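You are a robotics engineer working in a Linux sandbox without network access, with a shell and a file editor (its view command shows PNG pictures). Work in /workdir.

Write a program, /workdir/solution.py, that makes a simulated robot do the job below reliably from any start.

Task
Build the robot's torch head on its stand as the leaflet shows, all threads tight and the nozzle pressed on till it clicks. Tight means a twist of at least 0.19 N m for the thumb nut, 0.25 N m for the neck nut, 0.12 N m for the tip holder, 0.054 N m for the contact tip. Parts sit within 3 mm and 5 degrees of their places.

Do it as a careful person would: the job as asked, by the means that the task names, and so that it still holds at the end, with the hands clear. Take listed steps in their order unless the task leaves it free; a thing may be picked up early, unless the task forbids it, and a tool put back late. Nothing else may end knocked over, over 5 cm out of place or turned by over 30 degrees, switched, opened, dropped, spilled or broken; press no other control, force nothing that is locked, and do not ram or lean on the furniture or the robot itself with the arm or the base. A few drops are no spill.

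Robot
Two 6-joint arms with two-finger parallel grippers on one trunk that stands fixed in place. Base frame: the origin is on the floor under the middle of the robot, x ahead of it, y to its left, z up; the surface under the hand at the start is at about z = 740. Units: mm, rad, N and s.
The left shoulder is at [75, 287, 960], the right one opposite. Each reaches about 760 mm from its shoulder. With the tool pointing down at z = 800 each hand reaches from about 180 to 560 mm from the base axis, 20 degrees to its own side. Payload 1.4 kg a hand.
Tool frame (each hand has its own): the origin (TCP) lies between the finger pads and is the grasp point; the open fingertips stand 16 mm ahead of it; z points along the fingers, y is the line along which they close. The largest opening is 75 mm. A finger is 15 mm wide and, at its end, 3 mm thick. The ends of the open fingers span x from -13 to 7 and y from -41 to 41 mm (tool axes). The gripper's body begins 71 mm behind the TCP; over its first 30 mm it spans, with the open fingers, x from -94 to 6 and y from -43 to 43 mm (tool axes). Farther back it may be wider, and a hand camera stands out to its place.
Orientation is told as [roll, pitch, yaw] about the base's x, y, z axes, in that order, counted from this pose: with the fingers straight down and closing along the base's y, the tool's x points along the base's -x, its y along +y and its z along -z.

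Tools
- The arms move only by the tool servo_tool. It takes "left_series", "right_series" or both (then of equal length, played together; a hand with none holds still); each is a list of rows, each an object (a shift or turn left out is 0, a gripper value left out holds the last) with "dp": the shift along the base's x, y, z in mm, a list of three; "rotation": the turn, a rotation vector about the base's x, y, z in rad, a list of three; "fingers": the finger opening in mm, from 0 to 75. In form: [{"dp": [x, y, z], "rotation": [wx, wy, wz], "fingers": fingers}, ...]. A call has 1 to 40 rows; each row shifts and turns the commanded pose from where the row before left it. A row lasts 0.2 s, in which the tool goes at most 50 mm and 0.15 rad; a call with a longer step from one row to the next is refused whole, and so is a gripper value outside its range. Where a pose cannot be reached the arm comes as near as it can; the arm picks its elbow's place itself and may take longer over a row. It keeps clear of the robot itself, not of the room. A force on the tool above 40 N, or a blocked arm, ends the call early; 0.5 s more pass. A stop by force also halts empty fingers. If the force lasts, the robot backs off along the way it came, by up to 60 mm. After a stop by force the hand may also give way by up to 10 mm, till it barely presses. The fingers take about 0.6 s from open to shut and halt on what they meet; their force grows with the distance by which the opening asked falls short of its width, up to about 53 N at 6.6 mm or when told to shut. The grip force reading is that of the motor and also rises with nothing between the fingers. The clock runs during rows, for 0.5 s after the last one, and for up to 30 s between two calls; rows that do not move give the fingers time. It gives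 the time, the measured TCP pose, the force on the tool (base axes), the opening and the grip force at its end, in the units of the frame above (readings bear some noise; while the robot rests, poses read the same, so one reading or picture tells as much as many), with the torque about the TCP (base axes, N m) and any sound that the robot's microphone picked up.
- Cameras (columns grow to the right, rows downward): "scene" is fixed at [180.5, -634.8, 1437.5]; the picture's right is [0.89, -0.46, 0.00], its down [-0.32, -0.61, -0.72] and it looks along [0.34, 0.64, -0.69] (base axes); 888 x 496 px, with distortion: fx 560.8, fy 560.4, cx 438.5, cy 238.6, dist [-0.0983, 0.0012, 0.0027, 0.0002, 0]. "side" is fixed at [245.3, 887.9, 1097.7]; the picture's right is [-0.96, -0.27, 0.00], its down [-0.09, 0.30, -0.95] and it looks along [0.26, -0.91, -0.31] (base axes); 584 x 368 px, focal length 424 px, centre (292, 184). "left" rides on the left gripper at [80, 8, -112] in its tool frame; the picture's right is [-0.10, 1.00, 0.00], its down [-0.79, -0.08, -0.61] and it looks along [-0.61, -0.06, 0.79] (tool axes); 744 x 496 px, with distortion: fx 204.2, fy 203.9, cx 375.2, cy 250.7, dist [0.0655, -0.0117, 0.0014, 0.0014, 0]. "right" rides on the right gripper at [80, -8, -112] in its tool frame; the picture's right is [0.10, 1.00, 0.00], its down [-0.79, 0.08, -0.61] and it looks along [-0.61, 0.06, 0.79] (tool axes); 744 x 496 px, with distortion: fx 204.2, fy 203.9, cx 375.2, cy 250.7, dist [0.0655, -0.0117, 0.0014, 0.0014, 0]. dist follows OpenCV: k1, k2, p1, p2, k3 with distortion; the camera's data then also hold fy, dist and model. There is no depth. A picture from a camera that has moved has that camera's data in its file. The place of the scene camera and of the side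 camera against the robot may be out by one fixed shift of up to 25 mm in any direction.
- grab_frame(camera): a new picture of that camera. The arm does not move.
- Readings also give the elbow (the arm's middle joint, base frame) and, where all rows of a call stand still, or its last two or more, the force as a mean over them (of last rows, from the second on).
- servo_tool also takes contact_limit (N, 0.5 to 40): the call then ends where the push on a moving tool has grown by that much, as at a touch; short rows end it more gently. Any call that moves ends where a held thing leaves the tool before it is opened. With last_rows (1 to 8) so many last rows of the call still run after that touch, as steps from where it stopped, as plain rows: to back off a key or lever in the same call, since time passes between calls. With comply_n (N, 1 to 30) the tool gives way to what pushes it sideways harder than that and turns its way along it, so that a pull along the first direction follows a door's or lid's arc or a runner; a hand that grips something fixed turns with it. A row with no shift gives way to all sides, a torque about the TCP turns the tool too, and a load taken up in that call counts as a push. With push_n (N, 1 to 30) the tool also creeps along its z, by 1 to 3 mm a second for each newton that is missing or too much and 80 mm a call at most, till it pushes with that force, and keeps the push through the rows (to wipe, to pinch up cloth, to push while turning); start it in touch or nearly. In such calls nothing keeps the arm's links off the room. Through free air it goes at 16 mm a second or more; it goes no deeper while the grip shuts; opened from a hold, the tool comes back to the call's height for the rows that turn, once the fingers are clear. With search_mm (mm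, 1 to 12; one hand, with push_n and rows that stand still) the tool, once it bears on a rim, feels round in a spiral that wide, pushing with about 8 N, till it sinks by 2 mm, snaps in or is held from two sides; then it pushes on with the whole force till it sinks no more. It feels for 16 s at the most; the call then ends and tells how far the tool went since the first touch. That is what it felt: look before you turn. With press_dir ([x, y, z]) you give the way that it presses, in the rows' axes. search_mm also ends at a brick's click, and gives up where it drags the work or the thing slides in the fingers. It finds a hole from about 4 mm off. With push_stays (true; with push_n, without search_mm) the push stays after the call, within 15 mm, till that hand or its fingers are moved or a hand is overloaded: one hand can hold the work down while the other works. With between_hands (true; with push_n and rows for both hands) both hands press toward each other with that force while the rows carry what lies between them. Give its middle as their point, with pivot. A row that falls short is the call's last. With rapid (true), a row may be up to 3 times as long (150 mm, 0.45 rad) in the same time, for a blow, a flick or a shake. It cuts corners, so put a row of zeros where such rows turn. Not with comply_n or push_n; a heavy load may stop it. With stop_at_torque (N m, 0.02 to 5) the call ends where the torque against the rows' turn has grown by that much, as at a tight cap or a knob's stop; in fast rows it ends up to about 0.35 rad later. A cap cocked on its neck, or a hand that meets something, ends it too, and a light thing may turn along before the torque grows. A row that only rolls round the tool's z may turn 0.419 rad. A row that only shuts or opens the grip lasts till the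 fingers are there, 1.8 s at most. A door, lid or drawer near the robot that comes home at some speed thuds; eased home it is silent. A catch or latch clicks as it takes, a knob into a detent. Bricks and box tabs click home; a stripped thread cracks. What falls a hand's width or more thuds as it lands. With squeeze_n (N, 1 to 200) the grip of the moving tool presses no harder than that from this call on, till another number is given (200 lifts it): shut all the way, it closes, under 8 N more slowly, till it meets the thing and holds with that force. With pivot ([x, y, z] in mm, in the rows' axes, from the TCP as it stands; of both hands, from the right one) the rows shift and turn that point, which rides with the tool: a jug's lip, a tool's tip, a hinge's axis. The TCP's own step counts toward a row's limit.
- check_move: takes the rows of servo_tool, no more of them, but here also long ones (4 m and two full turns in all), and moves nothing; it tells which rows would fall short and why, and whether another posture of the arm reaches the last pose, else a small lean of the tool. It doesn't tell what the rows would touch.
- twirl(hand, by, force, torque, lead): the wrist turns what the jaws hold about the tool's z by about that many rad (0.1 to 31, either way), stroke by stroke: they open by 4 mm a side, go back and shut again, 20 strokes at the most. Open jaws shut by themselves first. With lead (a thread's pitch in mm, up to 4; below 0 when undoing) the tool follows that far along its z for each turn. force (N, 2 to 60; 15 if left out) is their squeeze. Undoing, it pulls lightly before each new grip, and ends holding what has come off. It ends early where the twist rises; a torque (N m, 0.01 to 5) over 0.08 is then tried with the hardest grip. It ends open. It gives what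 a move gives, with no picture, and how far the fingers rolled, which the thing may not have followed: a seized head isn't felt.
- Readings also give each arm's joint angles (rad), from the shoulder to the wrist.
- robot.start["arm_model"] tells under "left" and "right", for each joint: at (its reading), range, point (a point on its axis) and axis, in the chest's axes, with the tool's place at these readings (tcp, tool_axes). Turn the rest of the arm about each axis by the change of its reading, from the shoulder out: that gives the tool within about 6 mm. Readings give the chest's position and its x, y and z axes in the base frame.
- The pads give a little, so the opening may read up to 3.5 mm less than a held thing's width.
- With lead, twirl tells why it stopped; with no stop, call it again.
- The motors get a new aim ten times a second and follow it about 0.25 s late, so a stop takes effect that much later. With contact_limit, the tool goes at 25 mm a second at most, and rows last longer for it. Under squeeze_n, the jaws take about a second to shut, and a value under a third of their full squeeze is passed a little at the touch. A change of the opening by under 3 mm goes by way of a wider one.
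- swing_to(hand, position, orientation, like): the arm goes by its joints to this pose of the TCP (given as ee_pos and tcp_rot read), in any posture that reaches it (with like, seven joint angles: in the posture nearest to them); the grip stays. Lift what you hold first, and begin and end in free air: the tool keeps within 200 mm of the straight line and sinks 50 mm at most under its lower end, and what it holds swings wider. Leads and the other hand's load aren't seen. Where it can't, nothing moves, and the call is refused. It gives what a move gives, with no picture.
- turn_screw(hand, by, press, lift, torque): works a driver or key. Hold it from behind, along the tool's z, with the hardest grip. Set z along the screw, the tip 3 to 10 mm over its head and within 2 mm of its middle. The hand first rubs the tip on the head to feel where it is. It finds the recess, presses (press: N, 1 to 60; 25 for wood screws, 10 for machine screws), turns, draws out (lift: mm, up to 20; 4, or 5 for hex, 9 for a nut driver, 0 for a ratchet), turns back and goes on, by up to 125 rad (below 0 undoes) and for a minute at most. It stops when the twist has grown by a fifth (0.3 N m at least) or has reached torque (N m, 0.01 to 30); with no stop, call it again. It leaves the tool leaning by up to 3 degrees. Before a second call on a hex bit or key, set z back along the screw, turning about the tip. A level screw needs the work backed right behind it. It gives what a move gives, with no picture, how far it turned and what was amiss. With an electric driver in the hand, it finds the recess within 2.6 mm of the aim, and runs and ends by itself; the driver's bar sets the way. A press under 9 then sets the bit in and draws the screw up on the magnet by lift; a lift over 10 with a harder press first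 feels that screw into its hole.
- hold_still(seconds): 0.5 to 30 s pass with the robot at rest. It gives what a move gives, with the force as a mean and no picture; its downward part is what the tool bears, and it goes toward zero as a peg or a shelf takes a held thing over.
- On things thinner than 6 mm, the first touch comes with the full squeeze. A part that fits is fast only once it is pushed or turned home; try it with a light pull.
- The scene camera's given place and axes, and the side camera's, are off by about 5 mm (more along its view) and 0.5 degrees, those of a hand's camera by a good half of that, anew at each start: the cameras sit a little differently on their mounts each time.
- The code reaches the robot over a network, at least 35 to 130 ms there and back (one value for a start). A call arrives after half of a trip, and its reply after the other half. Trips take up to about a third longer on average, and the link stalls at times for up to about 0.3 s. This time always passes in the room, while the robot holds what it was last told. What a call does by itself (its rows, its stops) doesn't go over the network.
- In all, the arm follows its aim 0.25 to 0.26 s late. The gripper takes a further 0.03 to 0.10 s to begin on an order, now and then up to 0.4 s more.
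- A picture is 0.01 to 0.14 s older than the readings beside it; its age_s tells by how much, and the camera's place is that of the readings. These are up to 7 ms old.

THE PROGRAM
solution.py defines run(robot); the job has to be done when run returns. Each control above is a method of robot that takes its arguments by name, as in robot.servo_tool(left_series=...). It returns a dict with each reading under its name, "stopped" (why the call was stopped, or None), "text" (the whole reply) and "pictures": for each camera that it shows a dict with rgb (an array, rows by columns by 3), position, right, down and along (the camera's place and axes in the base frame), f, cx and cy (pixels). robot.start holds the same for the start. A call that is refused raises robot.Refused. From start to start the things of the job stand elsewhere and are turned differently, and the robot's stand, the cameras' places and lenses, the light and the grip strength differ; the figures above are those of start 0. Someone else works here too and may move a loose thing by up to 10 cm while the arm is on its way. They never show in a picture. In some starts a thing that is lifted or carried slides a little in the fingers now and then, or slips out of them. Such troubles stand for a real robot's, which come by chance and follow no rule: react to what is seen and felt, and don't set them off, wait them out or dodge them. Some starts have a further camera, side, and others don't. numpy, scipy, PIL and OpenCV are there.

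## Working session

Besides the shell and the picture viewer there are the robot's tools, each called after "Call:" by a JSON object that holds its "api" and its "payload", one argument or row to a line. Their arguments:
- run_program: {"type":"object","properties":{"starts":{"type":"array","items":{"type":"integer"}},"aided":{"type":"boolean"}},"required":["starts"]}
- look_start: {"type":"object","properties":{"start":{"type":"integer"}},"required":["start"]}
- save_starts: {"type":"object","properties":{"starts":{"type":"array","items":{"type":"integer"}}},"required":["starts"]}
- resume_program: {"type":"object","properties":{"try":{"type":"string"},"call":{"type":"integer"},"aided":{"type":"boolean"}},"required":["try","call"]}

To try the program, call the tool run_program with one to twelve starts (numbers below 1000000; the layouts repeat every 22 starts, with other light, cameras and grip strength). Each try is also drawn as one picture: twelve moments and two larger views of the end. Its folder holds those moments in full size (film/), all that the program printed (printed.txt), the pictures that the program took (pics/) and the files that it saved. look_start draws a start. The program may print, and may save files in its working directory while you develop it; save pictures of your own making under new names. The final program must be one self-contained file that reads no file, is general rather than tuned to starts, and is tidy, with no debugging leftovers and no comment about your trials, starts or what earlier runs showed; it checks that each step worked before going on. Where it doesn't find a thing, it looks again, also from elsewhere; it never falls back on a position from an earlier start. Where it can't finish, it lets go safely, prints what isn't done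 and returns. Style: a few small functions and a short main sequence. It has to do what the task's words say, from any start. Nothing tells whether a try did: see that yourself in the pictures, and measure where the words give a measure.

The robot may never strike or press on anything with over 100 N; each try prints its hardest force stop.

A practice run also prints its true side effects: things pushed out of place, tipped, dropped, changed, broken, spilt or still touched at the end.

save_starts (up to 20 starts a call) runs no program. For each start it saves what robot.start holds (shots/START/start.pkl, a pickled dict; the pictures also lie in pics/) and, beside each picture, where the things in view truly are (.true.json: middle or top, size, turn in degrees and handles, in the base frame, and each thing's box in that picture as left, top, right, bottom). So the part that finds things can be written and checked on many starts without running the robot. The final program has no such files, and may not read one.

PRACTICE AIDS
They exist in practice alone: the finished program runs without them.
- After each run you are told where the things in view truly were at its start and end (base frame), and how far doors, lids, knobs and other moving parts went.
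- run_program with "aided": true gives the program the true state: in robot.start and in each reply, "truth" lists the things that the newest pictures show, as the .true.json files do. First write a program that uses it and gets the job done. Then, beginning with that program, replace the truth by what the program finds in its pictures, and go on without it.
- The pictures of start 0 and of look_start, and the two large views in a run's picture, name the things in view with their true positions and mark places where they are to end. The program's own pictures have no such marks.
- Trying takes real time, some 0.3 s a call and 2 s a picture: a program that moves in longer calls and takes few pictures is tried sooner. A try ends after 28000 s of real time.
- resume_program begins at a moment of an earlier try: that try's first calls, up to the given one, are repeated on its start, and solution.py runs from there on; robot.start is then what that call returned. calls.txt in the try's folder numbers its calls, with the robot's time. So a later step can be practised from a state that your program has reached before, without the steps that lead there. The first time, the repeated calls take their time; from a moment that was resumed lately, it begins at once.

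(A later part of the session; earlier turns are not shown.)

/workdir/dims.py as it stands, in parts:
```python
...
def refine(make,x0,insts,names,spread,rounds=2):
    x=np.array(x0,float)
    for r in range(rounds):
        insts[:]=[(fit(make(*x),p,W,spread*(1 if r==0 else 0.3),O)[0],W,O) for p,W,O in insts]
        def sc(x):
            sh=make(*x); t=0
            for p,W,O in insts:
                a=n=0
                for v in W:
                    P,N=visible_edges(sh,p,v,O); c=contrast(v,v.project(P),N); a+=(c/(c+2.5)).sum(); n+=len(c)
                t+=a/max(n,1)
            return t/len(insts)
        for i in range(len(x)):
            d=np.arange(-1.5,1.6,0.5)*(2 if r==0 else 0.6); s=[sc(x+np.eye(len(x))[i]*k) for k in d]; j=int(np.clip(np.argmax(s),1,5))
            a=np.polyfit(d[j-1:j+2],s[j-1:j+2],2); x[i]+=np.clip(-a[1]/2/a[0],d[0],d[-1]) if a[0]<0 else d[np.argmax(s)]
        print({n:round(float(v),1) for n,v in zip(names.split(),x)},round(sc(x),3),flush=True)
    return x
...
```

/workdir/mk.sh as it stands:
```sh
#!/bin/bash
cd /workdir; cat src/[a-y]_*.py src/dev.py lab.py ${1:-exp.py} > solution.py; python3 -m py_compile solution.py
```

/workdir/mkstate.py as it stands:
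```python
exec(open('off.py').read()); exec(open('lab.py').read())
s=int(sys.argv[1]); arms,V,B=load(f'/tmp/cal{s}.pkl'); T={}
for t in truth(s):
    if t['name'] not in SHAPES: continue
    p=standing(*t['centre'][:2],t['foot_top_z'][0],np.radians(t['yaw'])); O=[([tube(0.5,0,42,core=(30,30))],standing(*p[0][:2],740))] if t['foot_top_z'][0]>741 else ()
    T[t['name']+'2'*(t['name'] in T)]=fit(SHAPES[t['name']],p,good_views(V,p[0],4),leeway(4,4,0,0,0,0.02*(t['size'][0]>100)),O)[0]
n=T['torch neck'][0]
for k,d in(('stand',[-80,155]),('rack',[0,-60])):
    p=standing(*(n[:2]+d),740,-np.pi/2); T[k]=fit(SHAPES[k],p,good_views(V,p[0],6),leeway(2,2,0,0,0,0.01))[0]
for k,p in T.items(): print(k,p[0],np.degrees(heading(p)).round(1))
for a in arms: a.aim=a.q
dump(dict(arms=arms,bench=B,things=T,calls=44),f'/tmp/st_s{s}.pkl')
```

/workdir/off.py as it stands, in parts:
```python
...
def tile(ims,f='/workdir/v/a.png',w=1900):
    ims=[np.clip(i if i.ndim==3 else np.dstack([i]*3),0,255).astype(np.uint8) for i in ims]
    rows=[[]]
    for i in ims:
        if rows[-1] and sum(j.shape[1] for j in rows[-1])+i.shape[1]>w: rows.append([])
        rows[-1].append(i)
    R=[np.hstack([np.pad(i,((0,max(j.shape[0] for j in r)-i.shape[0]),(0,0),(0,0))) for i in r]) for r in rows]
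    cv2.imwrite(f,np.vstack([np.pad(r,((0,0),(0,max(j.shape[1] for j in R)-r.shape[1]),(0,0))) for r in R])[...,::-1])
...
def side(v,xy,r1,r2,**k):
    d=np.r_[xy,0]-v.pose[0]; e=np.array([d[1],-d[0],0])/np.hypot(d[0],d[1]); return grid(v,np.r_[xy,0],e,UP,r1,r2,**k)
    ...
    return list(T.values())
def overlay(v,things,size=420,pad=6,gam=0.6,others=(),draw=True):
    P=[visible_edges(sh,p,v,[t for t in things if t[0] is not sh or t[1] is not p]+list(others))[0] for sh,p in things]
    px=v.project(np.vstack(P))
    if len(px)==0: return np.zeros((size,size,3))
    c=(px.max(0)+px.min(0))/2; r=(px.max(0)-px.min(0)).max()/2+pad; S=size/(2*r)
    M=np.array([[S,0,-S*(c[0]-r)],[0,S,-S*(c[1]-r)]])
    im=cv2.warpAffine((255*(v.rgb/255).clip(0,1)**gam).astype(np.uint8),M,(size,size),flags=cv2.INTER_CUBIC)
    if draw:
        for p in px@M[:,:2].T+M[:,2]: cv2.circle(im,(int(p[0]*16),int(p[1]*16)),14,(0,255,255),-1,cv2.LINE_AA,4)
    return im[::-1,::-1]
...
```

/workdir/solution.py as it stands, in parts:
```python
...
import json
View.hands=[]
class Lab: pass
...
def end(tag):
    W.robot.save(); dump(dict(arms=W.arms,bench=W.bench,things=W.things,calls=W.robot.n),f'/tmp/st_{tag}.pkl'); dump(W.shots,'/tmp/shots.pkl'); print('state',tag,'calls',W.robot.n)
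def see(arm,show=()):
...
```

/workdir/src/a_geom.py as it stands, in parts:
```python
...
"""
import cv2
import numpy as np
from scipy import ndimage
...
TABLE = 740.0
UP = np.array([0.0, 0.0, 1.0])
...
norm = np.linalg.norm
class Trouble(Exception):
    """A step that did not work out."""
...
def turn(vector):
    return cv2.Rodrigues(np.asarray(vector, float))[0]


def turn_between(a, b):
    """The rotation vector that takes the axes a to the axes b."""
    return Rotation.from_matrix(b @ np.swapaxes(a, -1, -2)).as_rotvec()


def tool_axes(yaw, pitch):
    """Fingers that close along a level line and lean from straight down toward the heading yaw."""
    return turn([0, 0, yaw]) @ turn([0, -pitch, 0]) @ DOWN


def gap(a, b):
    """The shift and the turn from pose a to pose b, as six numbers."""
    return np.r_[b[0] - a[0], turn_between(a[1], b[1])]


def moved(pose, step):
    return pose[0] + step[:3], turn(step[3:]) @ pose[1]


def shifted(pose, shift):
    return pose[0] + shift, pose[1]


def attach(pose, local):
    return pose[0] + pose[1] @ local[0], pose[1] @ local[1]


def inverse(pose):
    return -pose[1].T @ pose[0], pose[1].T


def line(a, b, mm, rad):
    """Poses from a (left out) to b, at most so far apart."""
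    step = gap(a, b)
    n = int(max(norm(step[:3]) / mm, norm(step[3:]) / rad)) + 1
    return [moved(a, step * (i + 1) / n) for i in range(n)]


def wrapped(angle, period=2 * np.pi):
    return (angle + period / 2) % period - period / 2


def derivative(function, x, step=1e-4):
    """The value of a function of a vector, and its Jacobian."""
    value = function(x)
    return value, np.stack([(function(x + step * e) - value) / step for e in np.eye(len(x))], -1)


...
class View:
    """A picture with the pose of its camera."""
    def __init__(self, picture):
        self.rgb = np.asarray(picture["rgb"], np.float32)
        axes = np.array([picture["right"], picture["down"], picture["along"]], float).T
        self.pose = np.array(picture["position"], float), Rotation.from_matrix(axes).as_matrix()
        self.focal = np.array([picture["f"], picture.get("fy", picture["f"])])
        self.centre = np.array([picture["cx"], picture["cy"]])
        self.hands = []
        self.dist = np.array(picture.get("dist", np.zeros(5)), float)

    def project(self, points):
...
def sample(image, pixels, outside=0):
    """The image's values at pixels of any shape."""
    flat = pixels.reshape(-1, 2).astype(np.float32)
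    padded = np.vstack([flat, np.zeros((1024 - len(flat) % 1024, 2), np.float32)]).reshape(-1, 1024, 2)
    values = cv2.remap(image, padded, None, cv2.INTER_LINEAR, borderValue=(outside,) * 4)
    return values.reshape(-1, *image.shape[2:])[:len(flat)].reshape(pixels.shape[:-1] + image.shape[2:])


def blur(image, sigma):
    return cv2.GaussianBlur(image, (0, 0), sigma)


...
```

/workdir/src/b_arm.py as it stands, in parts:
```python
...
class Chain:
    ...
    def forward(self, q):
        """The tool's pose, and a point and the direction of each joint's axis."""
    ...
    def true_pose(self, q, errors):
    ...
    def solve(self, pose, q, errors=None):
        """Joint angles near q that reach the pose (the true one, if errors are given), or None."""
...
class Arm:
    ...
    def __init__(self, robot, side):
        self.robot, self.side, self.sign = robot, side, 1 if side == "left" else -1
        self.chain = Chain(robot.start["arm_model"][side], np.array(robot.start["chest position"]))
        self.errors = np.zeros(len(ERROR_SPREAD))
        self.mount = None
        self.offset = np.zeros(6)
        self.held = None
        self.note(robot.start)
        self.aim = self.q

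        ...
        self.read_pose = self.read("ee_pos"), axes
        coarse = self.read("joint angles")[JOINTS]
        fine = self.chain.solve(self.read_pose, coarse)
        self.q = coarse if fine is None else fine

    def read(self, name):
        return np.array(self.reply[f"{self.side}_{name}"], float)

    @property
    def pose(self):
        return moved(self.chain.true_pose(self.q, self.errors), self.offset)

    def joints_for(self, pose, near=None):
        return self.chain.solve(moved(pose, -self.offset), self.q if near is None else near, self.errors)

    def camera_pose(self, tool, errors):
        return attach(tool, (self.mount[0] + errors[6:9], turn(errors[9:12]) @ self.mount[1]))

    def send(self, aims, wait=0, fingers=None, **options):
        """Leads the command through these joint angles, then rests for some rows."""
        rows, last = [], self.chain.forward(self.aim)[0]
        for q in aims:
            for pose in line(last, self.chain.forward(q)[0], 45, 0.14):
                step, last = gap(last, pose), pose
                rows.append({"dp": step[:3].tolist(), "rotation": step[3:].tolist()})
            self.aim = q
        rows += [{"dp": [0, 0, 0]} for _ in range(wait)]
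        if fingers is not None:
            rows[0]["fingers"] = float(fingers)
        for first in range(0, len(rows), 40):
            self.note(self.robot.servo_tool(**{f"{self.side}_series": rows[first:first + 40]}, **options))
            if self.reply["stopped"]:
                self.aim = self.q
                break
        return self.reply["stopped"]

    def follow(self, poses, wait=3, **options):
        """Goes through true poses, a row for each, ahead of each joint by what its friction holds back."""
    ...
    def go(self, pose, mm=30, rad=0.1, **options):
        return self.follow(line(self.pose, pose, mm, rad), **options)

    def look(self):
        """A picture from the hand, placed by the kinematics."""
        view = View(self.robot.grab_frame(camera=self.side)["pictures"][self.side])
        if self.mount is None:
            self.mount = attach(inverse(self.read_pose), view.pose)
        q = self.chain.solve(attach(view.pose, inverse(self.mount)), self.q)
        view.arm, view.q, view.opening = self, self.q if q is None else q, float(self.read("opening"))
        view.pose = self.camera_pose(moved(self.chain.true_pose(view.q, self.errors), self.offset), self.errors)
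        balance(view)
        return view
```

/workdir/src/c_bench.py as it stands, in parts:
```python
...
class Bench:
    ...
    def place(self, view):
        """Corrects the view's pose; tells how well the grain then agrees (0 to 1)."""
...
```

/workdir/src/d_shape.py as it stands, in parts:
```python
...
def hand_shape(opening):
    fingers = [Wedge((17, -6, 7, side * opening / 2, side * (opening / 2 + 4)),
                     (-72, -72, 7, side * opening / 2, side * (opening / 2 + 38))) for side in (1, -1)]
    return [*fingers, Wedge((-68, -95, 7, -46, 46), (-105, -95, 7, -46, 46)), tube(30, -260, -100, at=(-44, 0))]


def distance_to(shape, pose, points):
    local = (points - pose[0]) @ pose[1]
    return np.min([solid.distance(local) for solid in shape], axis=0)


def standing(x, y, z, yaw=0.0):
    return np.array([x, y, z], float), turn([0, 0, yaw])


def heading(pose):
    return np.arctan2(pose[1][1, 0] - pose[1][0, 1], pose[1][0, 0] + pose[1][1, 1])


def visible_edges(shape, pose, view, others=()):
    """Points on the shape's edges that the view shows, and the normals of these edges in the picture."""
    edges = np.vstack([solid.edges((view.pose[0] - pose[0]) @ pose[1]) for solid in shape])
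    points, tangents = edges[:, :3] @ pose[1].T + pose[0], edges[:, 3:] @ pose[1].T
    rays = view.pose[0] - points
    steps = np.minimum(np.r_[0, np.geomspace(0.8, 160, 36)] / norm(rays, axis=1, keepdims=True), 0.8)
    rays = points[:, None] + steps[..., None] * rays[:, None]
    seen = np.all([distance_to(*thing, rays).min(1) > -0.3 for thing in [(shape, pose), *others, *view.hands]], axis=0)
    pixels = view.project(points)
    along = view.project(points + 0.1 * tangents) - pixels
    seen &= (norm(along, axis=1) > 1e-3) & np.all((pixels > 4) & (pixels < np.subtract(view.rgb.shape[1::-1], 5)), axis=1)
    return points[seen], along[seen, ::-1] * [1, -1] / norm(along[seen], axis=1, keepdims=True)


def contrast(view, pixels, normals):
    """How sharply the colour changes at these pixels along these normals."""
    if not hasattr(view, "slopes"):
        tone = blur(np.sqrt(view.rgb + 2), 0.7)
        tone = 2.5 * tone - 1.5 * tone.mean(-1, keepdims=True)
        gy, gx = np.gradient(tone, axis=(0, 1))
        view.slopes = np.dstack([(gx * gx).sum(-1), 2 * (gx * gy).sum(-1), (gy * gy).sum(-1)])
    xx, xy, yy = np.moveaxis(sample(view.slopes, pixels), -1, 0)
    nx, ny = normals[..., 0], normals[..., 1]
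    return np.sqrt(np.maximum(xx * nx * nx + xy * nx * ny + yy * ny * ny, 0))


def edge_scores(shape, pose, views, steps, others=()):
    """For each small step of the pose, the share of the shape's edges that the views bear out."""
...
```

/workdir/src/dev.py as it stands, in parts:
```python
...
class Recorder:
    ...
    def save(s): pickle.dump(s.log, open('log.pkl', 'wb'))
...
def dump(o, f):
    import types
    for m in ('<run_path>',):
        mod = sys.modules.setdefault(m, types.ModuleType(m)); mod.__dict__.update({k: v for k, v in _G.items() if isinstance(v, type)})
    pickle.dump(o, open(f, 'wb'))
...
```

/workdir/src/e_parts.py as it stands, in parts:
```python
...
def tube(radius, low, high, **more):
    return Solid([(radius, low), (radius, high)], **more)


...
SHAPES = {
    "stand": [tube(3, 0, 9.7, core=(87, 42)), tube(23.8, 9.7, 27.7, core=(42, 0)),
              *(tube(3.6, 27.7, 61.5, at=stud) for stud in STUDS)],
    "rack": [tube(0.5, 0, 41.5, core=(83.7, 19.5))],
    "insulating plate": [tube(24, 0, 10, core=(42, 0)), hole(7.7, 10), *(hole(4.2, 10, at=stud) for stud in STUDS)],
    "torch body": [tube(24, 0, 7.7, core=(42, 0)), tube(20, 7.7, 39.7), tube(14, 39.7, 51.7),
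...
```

```bash
cd /workdir && python3 - <<'E'
s=open('src/d_shape.py').read()
i=s.index('def distance_to(')
s=s[:i]+'''def distance_to(shape, pose, points):
    local = (points - pose[0]) @ pose[1]
    return np.min([solid.distance(local) for solid in shape], axis=0)


def standing(x, y, z, yaw=0.0):
    return np.array([x, y, z], float), turn([0, 0, yaw])


def heading(pose):
    return np.arctan2(pose[1][1, 0] - pose[1][0, 1], pose[1][0, 0] + pose[1][1, 1])


def visible_edges(things, view, others=(), within=None):
    """Points on the things' edges that the view shows, and the normals of these edges in the picture.

    A thing is a pair (shape, pose); others only hide, and within is a ball (middle, radius) to keep to.
    """
    edges = np.vstack([solid.edges((view.pose[0] - at) @ axes).reshape(-1, 2, 3) @ axes.T + [at, 0 * at]
                       for shape, (at, axes) in things for solid in shape])
    if within is not None:
        edges = edges[norm(edges[:, 0] - within[0], axis=1) < within[1]]
    pixels = view.project(edges[:, 0])
    along = view.project(edges[:, 0] + 0.1 * edges[:, 1]) - pixels
    seen = np.all((pixels > 4) & (pixels < np.subtract(view.rgb.shape[1::-1], 5)), axis=1) & (norm(along, axis=1) > 1e-3)
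    points, along = edges[seen, 0], along[seen]
    for thing in [*things, *others, *view.hands]:
        rays = view.pose[0] - points
        steps = np.minimum(np.r_[0, np.geomspace(0.8, 200, 36)] / norm(rays, axis=1, keepdims=True), 0.8)
        seen = distance_to(*thing, points[:, None] + steps[..., None] * rays[:, None]).min(1) > -0.3
        points, along = points[seen], along[seen]
    return points, along[:, ::-1] * [1, -1] / norm(along, axis=1, keepdims=True)


def contrast(view, pixels, normals):
    """How sharply the colour changes at these pixels along these normals."""
    if view.slopes is None:
        tone = blur(np.sqrt(view.rgb + 2), 0.7)
        tone = 2.5 * tone - 1.5 * tone.mean(-1, keepdims=True)
        gy, gx = np.gradient(tone, axis=(0, 1))
        view.slopes = np.dstack([(gx * gx).sum(-1), 2 * (gx * gy).sum(-1), (gy * gy).sum(-1)])
    xx, xy, yy = np.moveaxis(sample(view.slopes, pixels), -1, 0)
    nx, ny = normals[..., 0], normals[..., 1]
    return np.sqrt(np.maximum(xx * nx * nx + xy * nx * ny + yy * ny * ny, 0))


def displaced(pose, step, about):
    """The pose after a step that turns about another point."""
    axes = turn(step[3:])
    return about + step[:3] + axes @ (pose[0] - about), axes @ pose[1]


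def edge_scores(things, views, steps, **seeing):
    """For each small step of the things, the share of their edges that the views bear out."""
    total, count = np.zeros(len(steps)), 0
    for view in views:
        points, normals = visible_edges(things, view, **seeing)
        points, normals = points[::len(points) // 250 + 1], normals[::len(points) // 250 + 1]
        tried = points + steps[:, None, :3] + np.cross(steps[:, None, 3:], points - things[0][1][0])
        strength = contrast(view, view.project(tried), normals)
        total, count = total + (strength / (strength + 0.8)).sum(1), count + len(points)
    return total / max(count, 1)


def fit(things, views, spread, **seeing):
    """The step, about the first thing's origin, after which the things' edges match the views best, and its score.

    The columns of spread are the steps (shift and turn) by which the things are likely to be off.
    """
    ways, origin = spread.shape[1], things[0][1][0]
    tries = np.random.default_rng(0).normal(size=(min(5 ** (ways + 1), 1500), ways))
    scores = edge_scores(things, views, tries @ spread.T, **seeing)
    x = tries[np.argmax(scores - 0.004 * (tries ** 2).sum(1))]
    offsets = np.arange(-3.5, 3.6, 0.25)
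    for width in (1.2, 0.8, 0.6):
        now = [(shape, displaced(pose, spread @ x, origin)) for shape, pose in things]
        rows, strengths = [], []
        for view in views:
            points, normals = visible_edges(now, view, **seeing)
            pixels, slope = derivative(lambda d: view.project(
                points + spread[:3] @ d + np.cross(spread[3:] @ d, points - now[0][1][0])), np.zeros(ways))
            rows.append(np.einsum("ni,nij->nj", normals, slope))
            strengths.append(contrast(view, pixels[:, None] + offsets[:, None] * normals[:, None], normals[:, None]))
        rows, strengths, step = np.vstack(rows), np.vstack(strengths) ** 2, np.zeros(ways)
        for _ in range(12):
            weights = strengths * np.exp(-0.5 * ((offsets - (rows @ step)[:, None]) / width) ** 2)
            total = weights.sum(1) + 1e-9
            trust = total / (total + 2.5 * width) / 1.5
            pull = rows.T @ (trust * (weights @ offsets) / total) - x
            step = np.linalg.solve((rows.T * trust) @ rows + np.eye(ways), pull)
        x = x + step
    now = [(shape, displaced(pose, spread @ x, origin)) for shape, pose in things]
    return spread @ x, edge_scores(now, views, np.zeros((1, 6)), **seeing)[0]


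def fitted(shape, pose, views, spread, **seeing):
    step, score = fit([(shape, pose)], views, spread, **seeing)
    return moved(pose, step), score


def leeway(*sizes):
    """A spread for fit: so far along x, y, z and about them."""
    return np.diag(np.r_[sizes, [0] * (6 - len(sizes))])[:, np.flatnonzero(sizes)]
'''
open('src/d_shape.py','w').write(s)
s=open('src/a_geom.py').read()
s=s.replace("self.hands = []","self.hands, self.slopes = [], None")
open('src/a_geom.py','w').write(s)
s=open('off.py').read()
s=s.replace("P=[visible_edges(sh,p,v,[t for t in things if t[0] is not sh or t[1] is not p]+list(others))[0] for sh,p in things]\n    px=v.project(np.vstack(P))","px=v.project(visible_edges(things,v,others,within)[0])").replace("draw=True):","draw=True,within=None):")
s+="View.hands=[]; View.slopes=None\n"
open('off.py','w').write(s)
s=open('lab.py').read()
s=s.replace("View.hands=[]","View.hands=[]; View.slopes=None").replace("fit(sh,","fitted(sh,").replace("sp,O)","sp,others=O)")
open('lab.py','w').write(s)
s=open('mkstate.py').read()
s=s.replace("fit(SHAPES","fitted(SHAPES").replace(",O)[0]",",others=O)[0]")
open('mkstate.py','w').write(s)
s=open('dims.py').read()
s=s.replace("fit(make(*x),p,W,spread*(1 if r==0 else 0.3),O)","fitted(make(*x),p,W,spread*(1 if r==0 else 0.3),others=O)").replace("visible_edges(sh,p,v,O)","visible_edges([(sh,p)],v,O)")
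open('dims.py','w').write(s)
s=open('src/b_arm.py').read()
s=s.replace('''    def camera_pose(''','''    def reach(self, pose):
        """Joint angles that reach the pose at ease, or None."""
        wrist = attach(pose, ([-44, 0, -166], np.eye(3)))[0] - self.chain.base
        if norm(wrist) > 640:
            return None
        bearing = np.arctan2(wrist[1], wrist[0])
        roll = wrapped(np.arctan2(-pose[1][0, 1], pose[1][1, 1]) - bearing)
        q = self.joints_for(pose, np.array([-bearing, 0.6, 1.2, 0.9, 1.57, 0.8 * roll]))
        margin = np.array([0.1, 0.1, 0.2, 0.04, 0.1, 0.05])
        return q if q is not None and np.all(np.abs(q - self.chain.range.mean(1))
                                             < np.ptp(self.chain.range, axis=1) / 2 - margin) else None

    def camera_pose(''')
open('src/b_arm.py','w').write(s)
E
cat > src/f_plan.py <<'E'


# ---------------------------------------------------------------- room to move

PLATFORM = [tube(1, 0, 115, core=(160, 460))], standing(0, 0, TABLE)


def finger_balls():
    """Points on a finger, from its pad outward: rows of x, y, z and radius."""
    balls = []
    for z in [16, 12, 8, 4, 0, -5, -10, -16, -22, -30, -38, -46, -54, -62, -70]:
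        far = np.interp(z, [-56, -40, 16], [-94, -55, -5])
        balls += [(x, y, z, 0) for x in np.linspace(far, 6, int((6 - far) / (6 - z / 8)) + 2)
                  for y in (0, 3 + 0.35 * (16 - z))]
    return np.array(balls)


FINGER = finger_balls()
PALM = np.array([(x, y, -86, 17) for x in np.linspace(-80, -8, 4) for y in (-30, 0, 30)]
                + [(-44, 0, z, 33) for z in (-120, -150, -180)]
                + [(x, 0, -118, 9) for x in range(-10, 70, 12)] + [(84, y, -118, 20) for y in (-8, 8)])


def placed(balls, pose):
    return np.c_[balls[:, :3] @ pose[1].T + pose[0], balls[:, 3]]


def hand_balls(pose, opening):
    finger = FINGER + [0, opening / 2, 0, 0]
    return placed(np.vstack([finger, finger * [1, -1, 1, 1], PALM]), pose)


def link_balls(arm, q):
    joints = arm.chain.forward(q)[1]
    return np.array([[*(a + t * (b - a)), 48] for a, b in zip(joints[1:4], joints[2:5]) for t in (0.25, 0.5, 0.75, 1)])


def shape_balls(shape, pose):
    points = np.vstack([solid.rims[::4, :3] for solid in shape])
    return placed(np.c_[points, 0 * points[:, 0]], pose)


def room(balls, things):
    """The least gap between these balls and the things, up to 40 mm."""
    least = 40.0
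    for shape, pose in things:
        size = max(norm(solid.core + np.abs(solid.at)) + solid.radii.max() for solid in shape)
        near = balls[norm(balls[:, :2] - pose[0][:2], axis=1) - balls[:, 3] < size + least]
        if len(near):
            least = min(least, (distance_to(shape, pose, near[:, :3]) - near[:, 3]).min())
    return least


def headroom(balls):
    return (balls[:, 2] - balls[:, 3]).min() - TABLE


def apart(a, b):
    """The least gap between two sets of balls."""
    return (norm(a[:, None, :3] - b[None, :, :3], axis=-1) - a[:, None, 3] - b[None, :, 3]).min()


def grip_pose(point, yaw, pitch):
    """The tool's pose with the fingertips on both sides of an upright line, and their lowest corner level with point."""
    axes = tool_axes(yaw, pitch)
    return point + UP * (5 * np.cos(pitch) + 8 * np.sin(pitch)) - axes @ [-1, 0, 11], axes


def turned(pose, angle, about):
    return displaced(pose, np.r_[0, 0, 0, UP * angle], about)


def lifted(pose, by):
    return shifted(pose, UP * by)


def tool_yaw(pose):
    return np.arctan2(-pose[1][0, 1], pose[1][1, 1])
E
cat > src/g_cell.py <<'E'


# ---------------------------------------------------------------- the work cell

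class Cell:
    """Both arms, the bench and the places of all things on it."""

    def other(self, arm):
        return self.arms[self.arms[0] is arm]

    def things(self, *but):
        return [(SHAPES[name], pose) for name, pose in self.poses.items() if name not in but]

    def near(self, point, radius, *but):
        return [thing for thing in self.things(*but) if norm(thing[1][0][:2] - point[:2]) < radius]

    def load(self, arm, pose):
        """What the hand holds, as a list of things, with the tool at this pose."""
        return [] if arm.held is None else [(SHAPES[arm.holds], attach(pose, arm.held))]

    def see(self, arm):
        """A picture from the hand, placed on the bench's grain; the arm learns from it where it is."""
        view = arm.look()
        view.agreement = self.bench.place(view)
        arm.trust(view)
        view.hands = [(hand_shape(a.opening), a.pose) for a in self.arms]
        return view

    def leeway_at(self, arm, pose, opening, q=None):
        """The least gap between the hand at this pose, with its load, and anything else."""
        balls = np.vstack([hand_balls(pose, opening), *(shape_balls(*thing) for thing in self.load(arm, pose))])
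        if q is not None:
            balls = np.vstack([balls, link_balls(arm, q)])
        other = self.other(arm)
        theirs = np.vstack([hand_balls(other.pose, other.opening)[::-1][::3], link_balls(other, other.q)])
        return min(room(balls, self.things() + [PLATFORM]), headroom(balls), apart(balls[::-1][::3], theirs) - 25)

    def routes(self, arm, goal):
        """Ways to the goal, the lowest first: up, across (straight, or bent toward the arm's base), and down."""
        start, base = arm.pose, arm.chain.base[:2]
        offsets = [pose[0][:2] - base for pose in (start, goal)]
        bearings = [np.arctan2(offset[1], offset[0]) for offset in offsets]
        yaws = [b + wrapped(tool_yaw(pose) - b) for b, pose in zip(bearings, (start, goal))]
        tilt = turn_between(turn(UP * (yaws[1] - yaws[0])) @ start[1], goal[1])
        axes = turn(UP * (yaws[0] - yaws[1]) / 2) @ turn(-tilt / 2) @ goal[1]
        middle = (start[0][:2] + goal[0][:2]) / 2
        inner = [base + r * np.array([np.cos(np.mean(bearings)), np.sin(np.mean(bearings))]) for r in (430, 330)]
        for rise in (0, 15, 30, 50, 75, 100, 130, 160, 200):
            z = max(start[0][2], goal[0][2]) + rise
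            for bend in [middle, *inner]:
                for share in (1, 0.4)[:1 + (rise > 30)]:
                    up, down = (lifted(pose, z - pose[0][2] - (1 - share) * rise) for pose in (start, goal))
                    yield [start, up, (np.r_[bend, z], axes), down, goal]

    def travel(self, arm, goal, fingers=None):
        """Takes the hand to the goal by a way that is clear."""
        opening = max(arm.opening, fingers or 0)
        ends = [(pose, self.leeway_at(arm, pose, opening)) for pose in (arm.pose, goal)]
        for corners in self.routes(arm, goal):
            path = [pose for a, b in zip(corners, corners[1:]) for pose in line(a, b, 14, 0.09)]
            needs = [min(14, *(spare - 1.5 + 0.15 * norm(pose[0] - end[0]) for end, spare in ends)) for pose in path]
            if all(self.leeway_at(arm, pose, opening) > need for pose, need in zip(path, needs)) and all(
                    (q := arm.reach(pose)) is not None and self.leeway_at(arm, pose, opening, q) > need
                    for pose, need in list(zip(path, needs))[2::2]):
                return arm.follow(path, fingers=fingers)
        raise Trouble(f"no clear way for the {arm.side} hand to {goal[0].round()}")

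    def park(self, arm):
        self.travel(arm, (np.array([290.0, 420 * arm.sign, 980]), tool_axes(0.2 * arm.sign, 0.1)))

    def watch(self, worker, tools, point):
        """Sets the free hand's camera where it sees the point from the side of the worker's, clear of these tool poses."""
        arm, mount = self.other(worker), self.other(worker).camera_pose(standing(0, 0, 0), self.other(worker).errors)
        busy = np.vstack([np.vstack([hand_balls(tool, worker.opening)[::-1][::3], link_balls(worker, worker.reach(tool))])
                          for tool in tools])
        hiding = [(hand_shape(worker.opening), tools[0]), *self.near(point, 120)]
        options = []
        for bearing, distance, height, pitch, aside in itertools.product(
                np.arange(-2.2, 2.3, 0.2), (130, 160, 190, 230, 280), (35, 70, 110), (0.15, 0.4, 0.65), (-0.9, -0.6, 0, 0.6, 0.9)):
            eye = point - [distance * np.cos(bearing), distance * np.sin(bearing), -height]
            axes = tool_axes(bearing + aside, pitch)
            x, y, depth = (point - eye) @ axes @ mount[1]
            across = abs(np.sin(bearing - tool_yaw(tools[0])))
            if across > 0.6 and abs(x) < 1.15 * depth and -0.85 * depth < y < (-0.3 if abs(x) < 0.85 * depth else 0.05) * depth:
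                options.append((across / depth * (1 - height / 500), eye, (eye - axes @ mount[0], axes)))
        for _, eye, pose in sorted(options, key=lambda option: -option[0]):
            balls = hand_balls(pose, 10)
            ray = point + np.linspace(14, 120, 30)[:, None] * (eye - point) / norm(eye - point)
            if (apart(balls[::-1][::3], busy) > 35 and min(room(balls, self.things() + [PLATFORM]), headroom(balls)) > 20
                    and min(distance_to(*thing, ray).min() for thing in hiding) > 1
                    and (q := arm.reach(pose)) is not None and apart(link_balls(arm, q), busy) > 30):
                self.travel(arm, pose, fingers=10)
                return arm
        raise Trouble(f"no place for the {arm.side} camera")

    def register(self, view, point, things, others):
        """Shifts a view across its line of sight till these things, round the point, stand where they are known to be."""
        sight = (point - view.pose[0]) / norm(point - view.pose[0])
        across = np.cross(sight, UP) / norm(np.cross(sight, UP))
        spread = 0.7 * np.vstack([np.c_[across, np.cross(sight, across)], np.zeros((3, 2))])
        step, _ = fit(things, [view], spread, others=others, within=(point, 38))
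        view.pose = shifted(view.pose, -step[:3])
        view.arm.trust(view)

    def gauge(self, arm, point, watcher=None, slack=1.0):
        """Measures how the held part lies in the fingers and against what stands at the point; tells the fit's score."""
        views = [self.see(hand) for hand in (arm, watcher) if hand is not None]
        things = self.near(point, 60)
        for view in views:
            self.register(view, point, things, self.load(arm, arm.pose))
        tool = arm.pose
        (shape, pose), (x, y, z) = self.load(arm, tool)[0], tool[1].T
        spread = np.array([[*x, 0, 0, 0], [*z, 0, 0, 0], [*(0.3 * y), 0, 0, 0],
                           [*np.cross(0.015 * y, pose[0] - tool[0] - 10 * z), *(0.015 * y)]]).T
        pose, score = fitted(shape, pose, views, spread * slack, others=things)
        arm.held = attach(inverse(tool), pose)
        note("gauge", views, [(shape, pose), *things], (point, 38))
        return score
E
python3 - <<'E'
s=open('/workdir/src/a_geom.py').read()
s=s.replace("import cv2\n","import itertools\n\nimport cv2\n",1)
open('/workdir/src/a_geom.py','w').write(s)
s=open('/workdir/src/b_arm.py').read()
s=s.replace('''    def send(''','''    def trust(self, view):
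        """Takes the view's pose as the truth about the hand."""
        tool = attach(view.pose, inverse(self.camera_pose(standing(0, 0, 0), self.errors)))
        self.offset = gap(self.chain.true_pose(self.q, self.errors), tool)

    def send(''').replace('''    def joints_for(''','''    @property
    def opening(self):
        return float(self.read("opening"))

    def joints_for(''').replace("view.arm, view.q, view.opening = self, self.q if q is None else q, float(self.read(\"opening\"))","view.arm, view.q = self, self.q if q is None else q").replace("self.held = None","self.holds = self.held = None")
open('/workdir/src/b_arm.py','w').write(s)
s=open('/workdir/src/e_parts.py').read()
s+='SHAPES["thumb nut2"] = SHAPES["thumb nut"]\n'
open('/workdir/src/e_parts.py','w').write(s)
E
cat > lab.py <<'E'
import json
View.hands=[]; View.slopes=None
C=Cell(); SHOTS=[]
def say(*a):
    print(*[round(float(x),2) if isinstance(x,(float,np.floating)) else x for x in a],flush=True)
def note(tag,views,things,within=None):
    import copy
    for v in views:
        u=copy.copy(v); u.rgb=v.rgb.clip(0,255).astype(np.uint8); u.slopes=u.bench=None; u.side=v.arm.side; u.arm=None; SHOTS.append((tag,u,things,within))
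def begin(robot,tag):
    global L,R,RB
    st=load(f'/tmp/st_{tag}.pkl'); C.arms,C.bench,C.poses=st['arms'],st['bench'],st['things']; RB=Recorder(robot,st['calls'])
    for a in C.arms:
        a.robot=RB; a.note(robot.start)
        if a.held is not None and not getattr(a,'holds',None): a.holds='thumb nut2'; C.poses.pop(a.holds)
    L,R=C.arms
def end(tag):
    RB.save(); dump(dict(arms=C.arms,bench=C.bench,things=C.poses,calls=RB.n),f'/tmp/st_{tag}.pkl'); dump(SHOTS,'/tmp/shots.pkl'); print('state',tag,'calls',RB.n)
def grip(arm,opening,rows=5,**k):
    arm.send([],rows,fingers=opening,**k)
def extra(reply):
    return [l for l in reply['text'].split('\n') if not l.startswith(('left','right','chest','clock'))]
def tool_for(arm,part): return attach(part,inverse(arm.held))
def state(arm,goal,tag=''):
    p=attach(arm.pose,arm.held); e=gap(goal,p); c=gap(arm.read_pose,arm.chain.forward(arm.aim)[0])
    say(tag,'e',e[:3].round(1),np.degrees(e[3:]).round(1),'cmd',c[:3].round(1),'F',arm.read('wrist_force'),'T',arm.read('ft_torque'),arm.reply['stopped'] or '',extra(arm.reply) or '')
def nudge(arm,d,wait=2,**k):
    return arm.send([arm.chain.solve(shifted(arm.chain.forward(arm.aim)[0],np.array(d,float)),arm.aim)],wait,**k)
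E
cat > show.py <<'E'
exec(open('off.py').read())
S=load('/tmp/shots.pkl'); ims=[]
sel=[int(a) for a in sys.argv[1:]] or range(len(S))
n=len(sel); size=470 if n<=12 else 380 if n<=20 else 270
for i in list(sel)[:49]:
    tag,v,things,within=S[i]; v.rgb=v.rgb.astype(np.float32)
    im=overlay(v,things,size,pad=10,draw=not os.environ.get('RAW'),within=within) if things else cv2.resize(255*(v.rgb[::-1,::-1]/255).clip(0,1)**0.6,(size*3//2,size))
    im=np.ascontiguousarray(im).astype(np.uint8); cv2.putText(im,f'{i} {v.side[0]} {tag}',(5,18),0,0.55,(255,255,0),2); ims.append(im)
tile(ims)
E
cat > exp.py <<'E'
def run(robot):
    begin(robot,'c'); rng=np.random.default_rng(0)
    try:
        S=C.poses['stand']; goal=shifted(attach(S,standing(-50,0,0)),[0,0,61.5]); goal=(goal[0],tool_axes(np.radians(-15),0.5)@L.held[1])
        L.go(lifted(L.pose,10)); C.park(R); C.travel(L,tool_for(L,lifted(goal,8)))
        t=time.time(); C.watch(L,[L.pose],goal[0]); say('watch',R.pose[0],tool_yaw(R.pose),time.time()-t)
        t=time.time(); say(C.gauge(L,goal[0],R,2),L.held[0],time.time()-t); state(L,goal)
        for i in range(5):
            e=gap(lifted(goal,3),attach(L.pose,L.held)); nudge(L,-0.8*e[:3]); state(L,goal,'read'); say(C.gauge(L,goal[0],R,1),L.held[0]); state(L,goal,'seen')
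    finally: end('d')
E
./mk.sh
```

```text
(no output)
```

Call:
{"api": "resume_program", "payload": {
  "try": "014_start2",
  "call": 141
}}

```text
start 2: the program crashed; ended at 214 s after 3 calls; force stops 0; side effects: th nut1 is still touched; picture: runs/020_start2/film.png
truly, at the start (base frame, mm): insulating plate middle [276.0, 270.0, 745.0], turned 108.0 degrees; torch body middle [542.0, 234.0, 766.0], turned 31.0 degrees; rubber boot middle [641.0, 386.0, 755.0], turned 47.0 degrees; torch neck middle [570.0, -105.0, 808.0], turned -90.0 degrees; wire liner middle [570.0, -165.0, 768.0], turned -90.0 degrees; insulator sleeve middle [421.0, -171.0, 747.0], turned -28.0 degrees; gas diffuser middle [563.0, 102.0, 746.0], turned -148.0 degrees; thumb nut middle [582.0, 495.0, 749.0], turned -35.0 degrees; thumb nut middle [391.0, 100.0, 749.0], turned 23.0 degrees; neck nut middle [493.0, -252.0, 749.0], turned 111.0 degrees; tip holder middle [492.0, -79.0, 758.0], turned 58.0 degrees; contact tip middle [570.0, -220.0, 791.0], turned -90.0 degrees; gas nozzle middle [368.0, -26.0, 777.0], turned 160.0 degrees
truly, at the end (base frame, mm): insulating plate middle [490.0, 49.0, 773.0], turned 90.0 degrees; torch body middle [489.0, 50.0, 804.0], turned 90.0 degrees; rubber boot middle [641.0, 386.0, 755.0], turned 47.0 degrees; torch neck middle [570.0, -105.0, 808.0], turned -90.0 degrees; wire liner middle [570.0, -165.0, 768.0], turned -90.0 degrees; insulator sleeve middle [421.0, -171.0, 747.0], turned -28.0 degrees; gas diffuser middle [563.0, 102.0, 746.0], turned -148.0 degrees; thumb nut middle [582.0, 495.0, 749.0], turned -35.0 degrees; thumb nut middle [494.0, 99.0, 821.0], turned 38.0 degrees; neck nut middle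 [493.0, -252.0, 749.0], turned 111.0 degrees; tip holder middle [492.0, -79.0, 758.0], turned 58.0 degrees; contact tip middle [570.0, -220.0, 791.0], turned -90.0 degrees; gas nozzle middle [368.0, -26.0, 777.0], turned 160.0 degrees; leaflet middle [806.0, 17.0, 873.0], turned -86.0 degrees
state d calls 144
Traceback (most recent call last):
  File "solution.py", line 890, in run
    t=time.time(); C.watch(L,[L.pose],goal[0]); say('watch',R.pose[0],tool_yaw(R.pose),time.time()-t)
                   ~~~~~~~^^^^^^^^^^^^^^^^^^^^
  File "solution.py", line 802, in watch
    self.travel(arm, pose, fingers=10)
    ~~~~~~~~~~~^^^^^^^^^^^^^^^^^^^^^^^
  File "solution.py", line 776, in travel
    raise Trouble(f"no clear way for the {arm.side} hand to {goal[0].round()}")
<run_path>.Trouble: no clear way for the right hand to [552. -30. 872.]
```

```bash
cd /workdir && python3 show.py
```

```text
Traceback (most recent call last):
  File "/workdir/show.py", line 9, in <module>
    tile(ims)
    ~~~~^^^^^
  File "<string>", line 23, in tile
ValueError: need at least one array to concatenate
```

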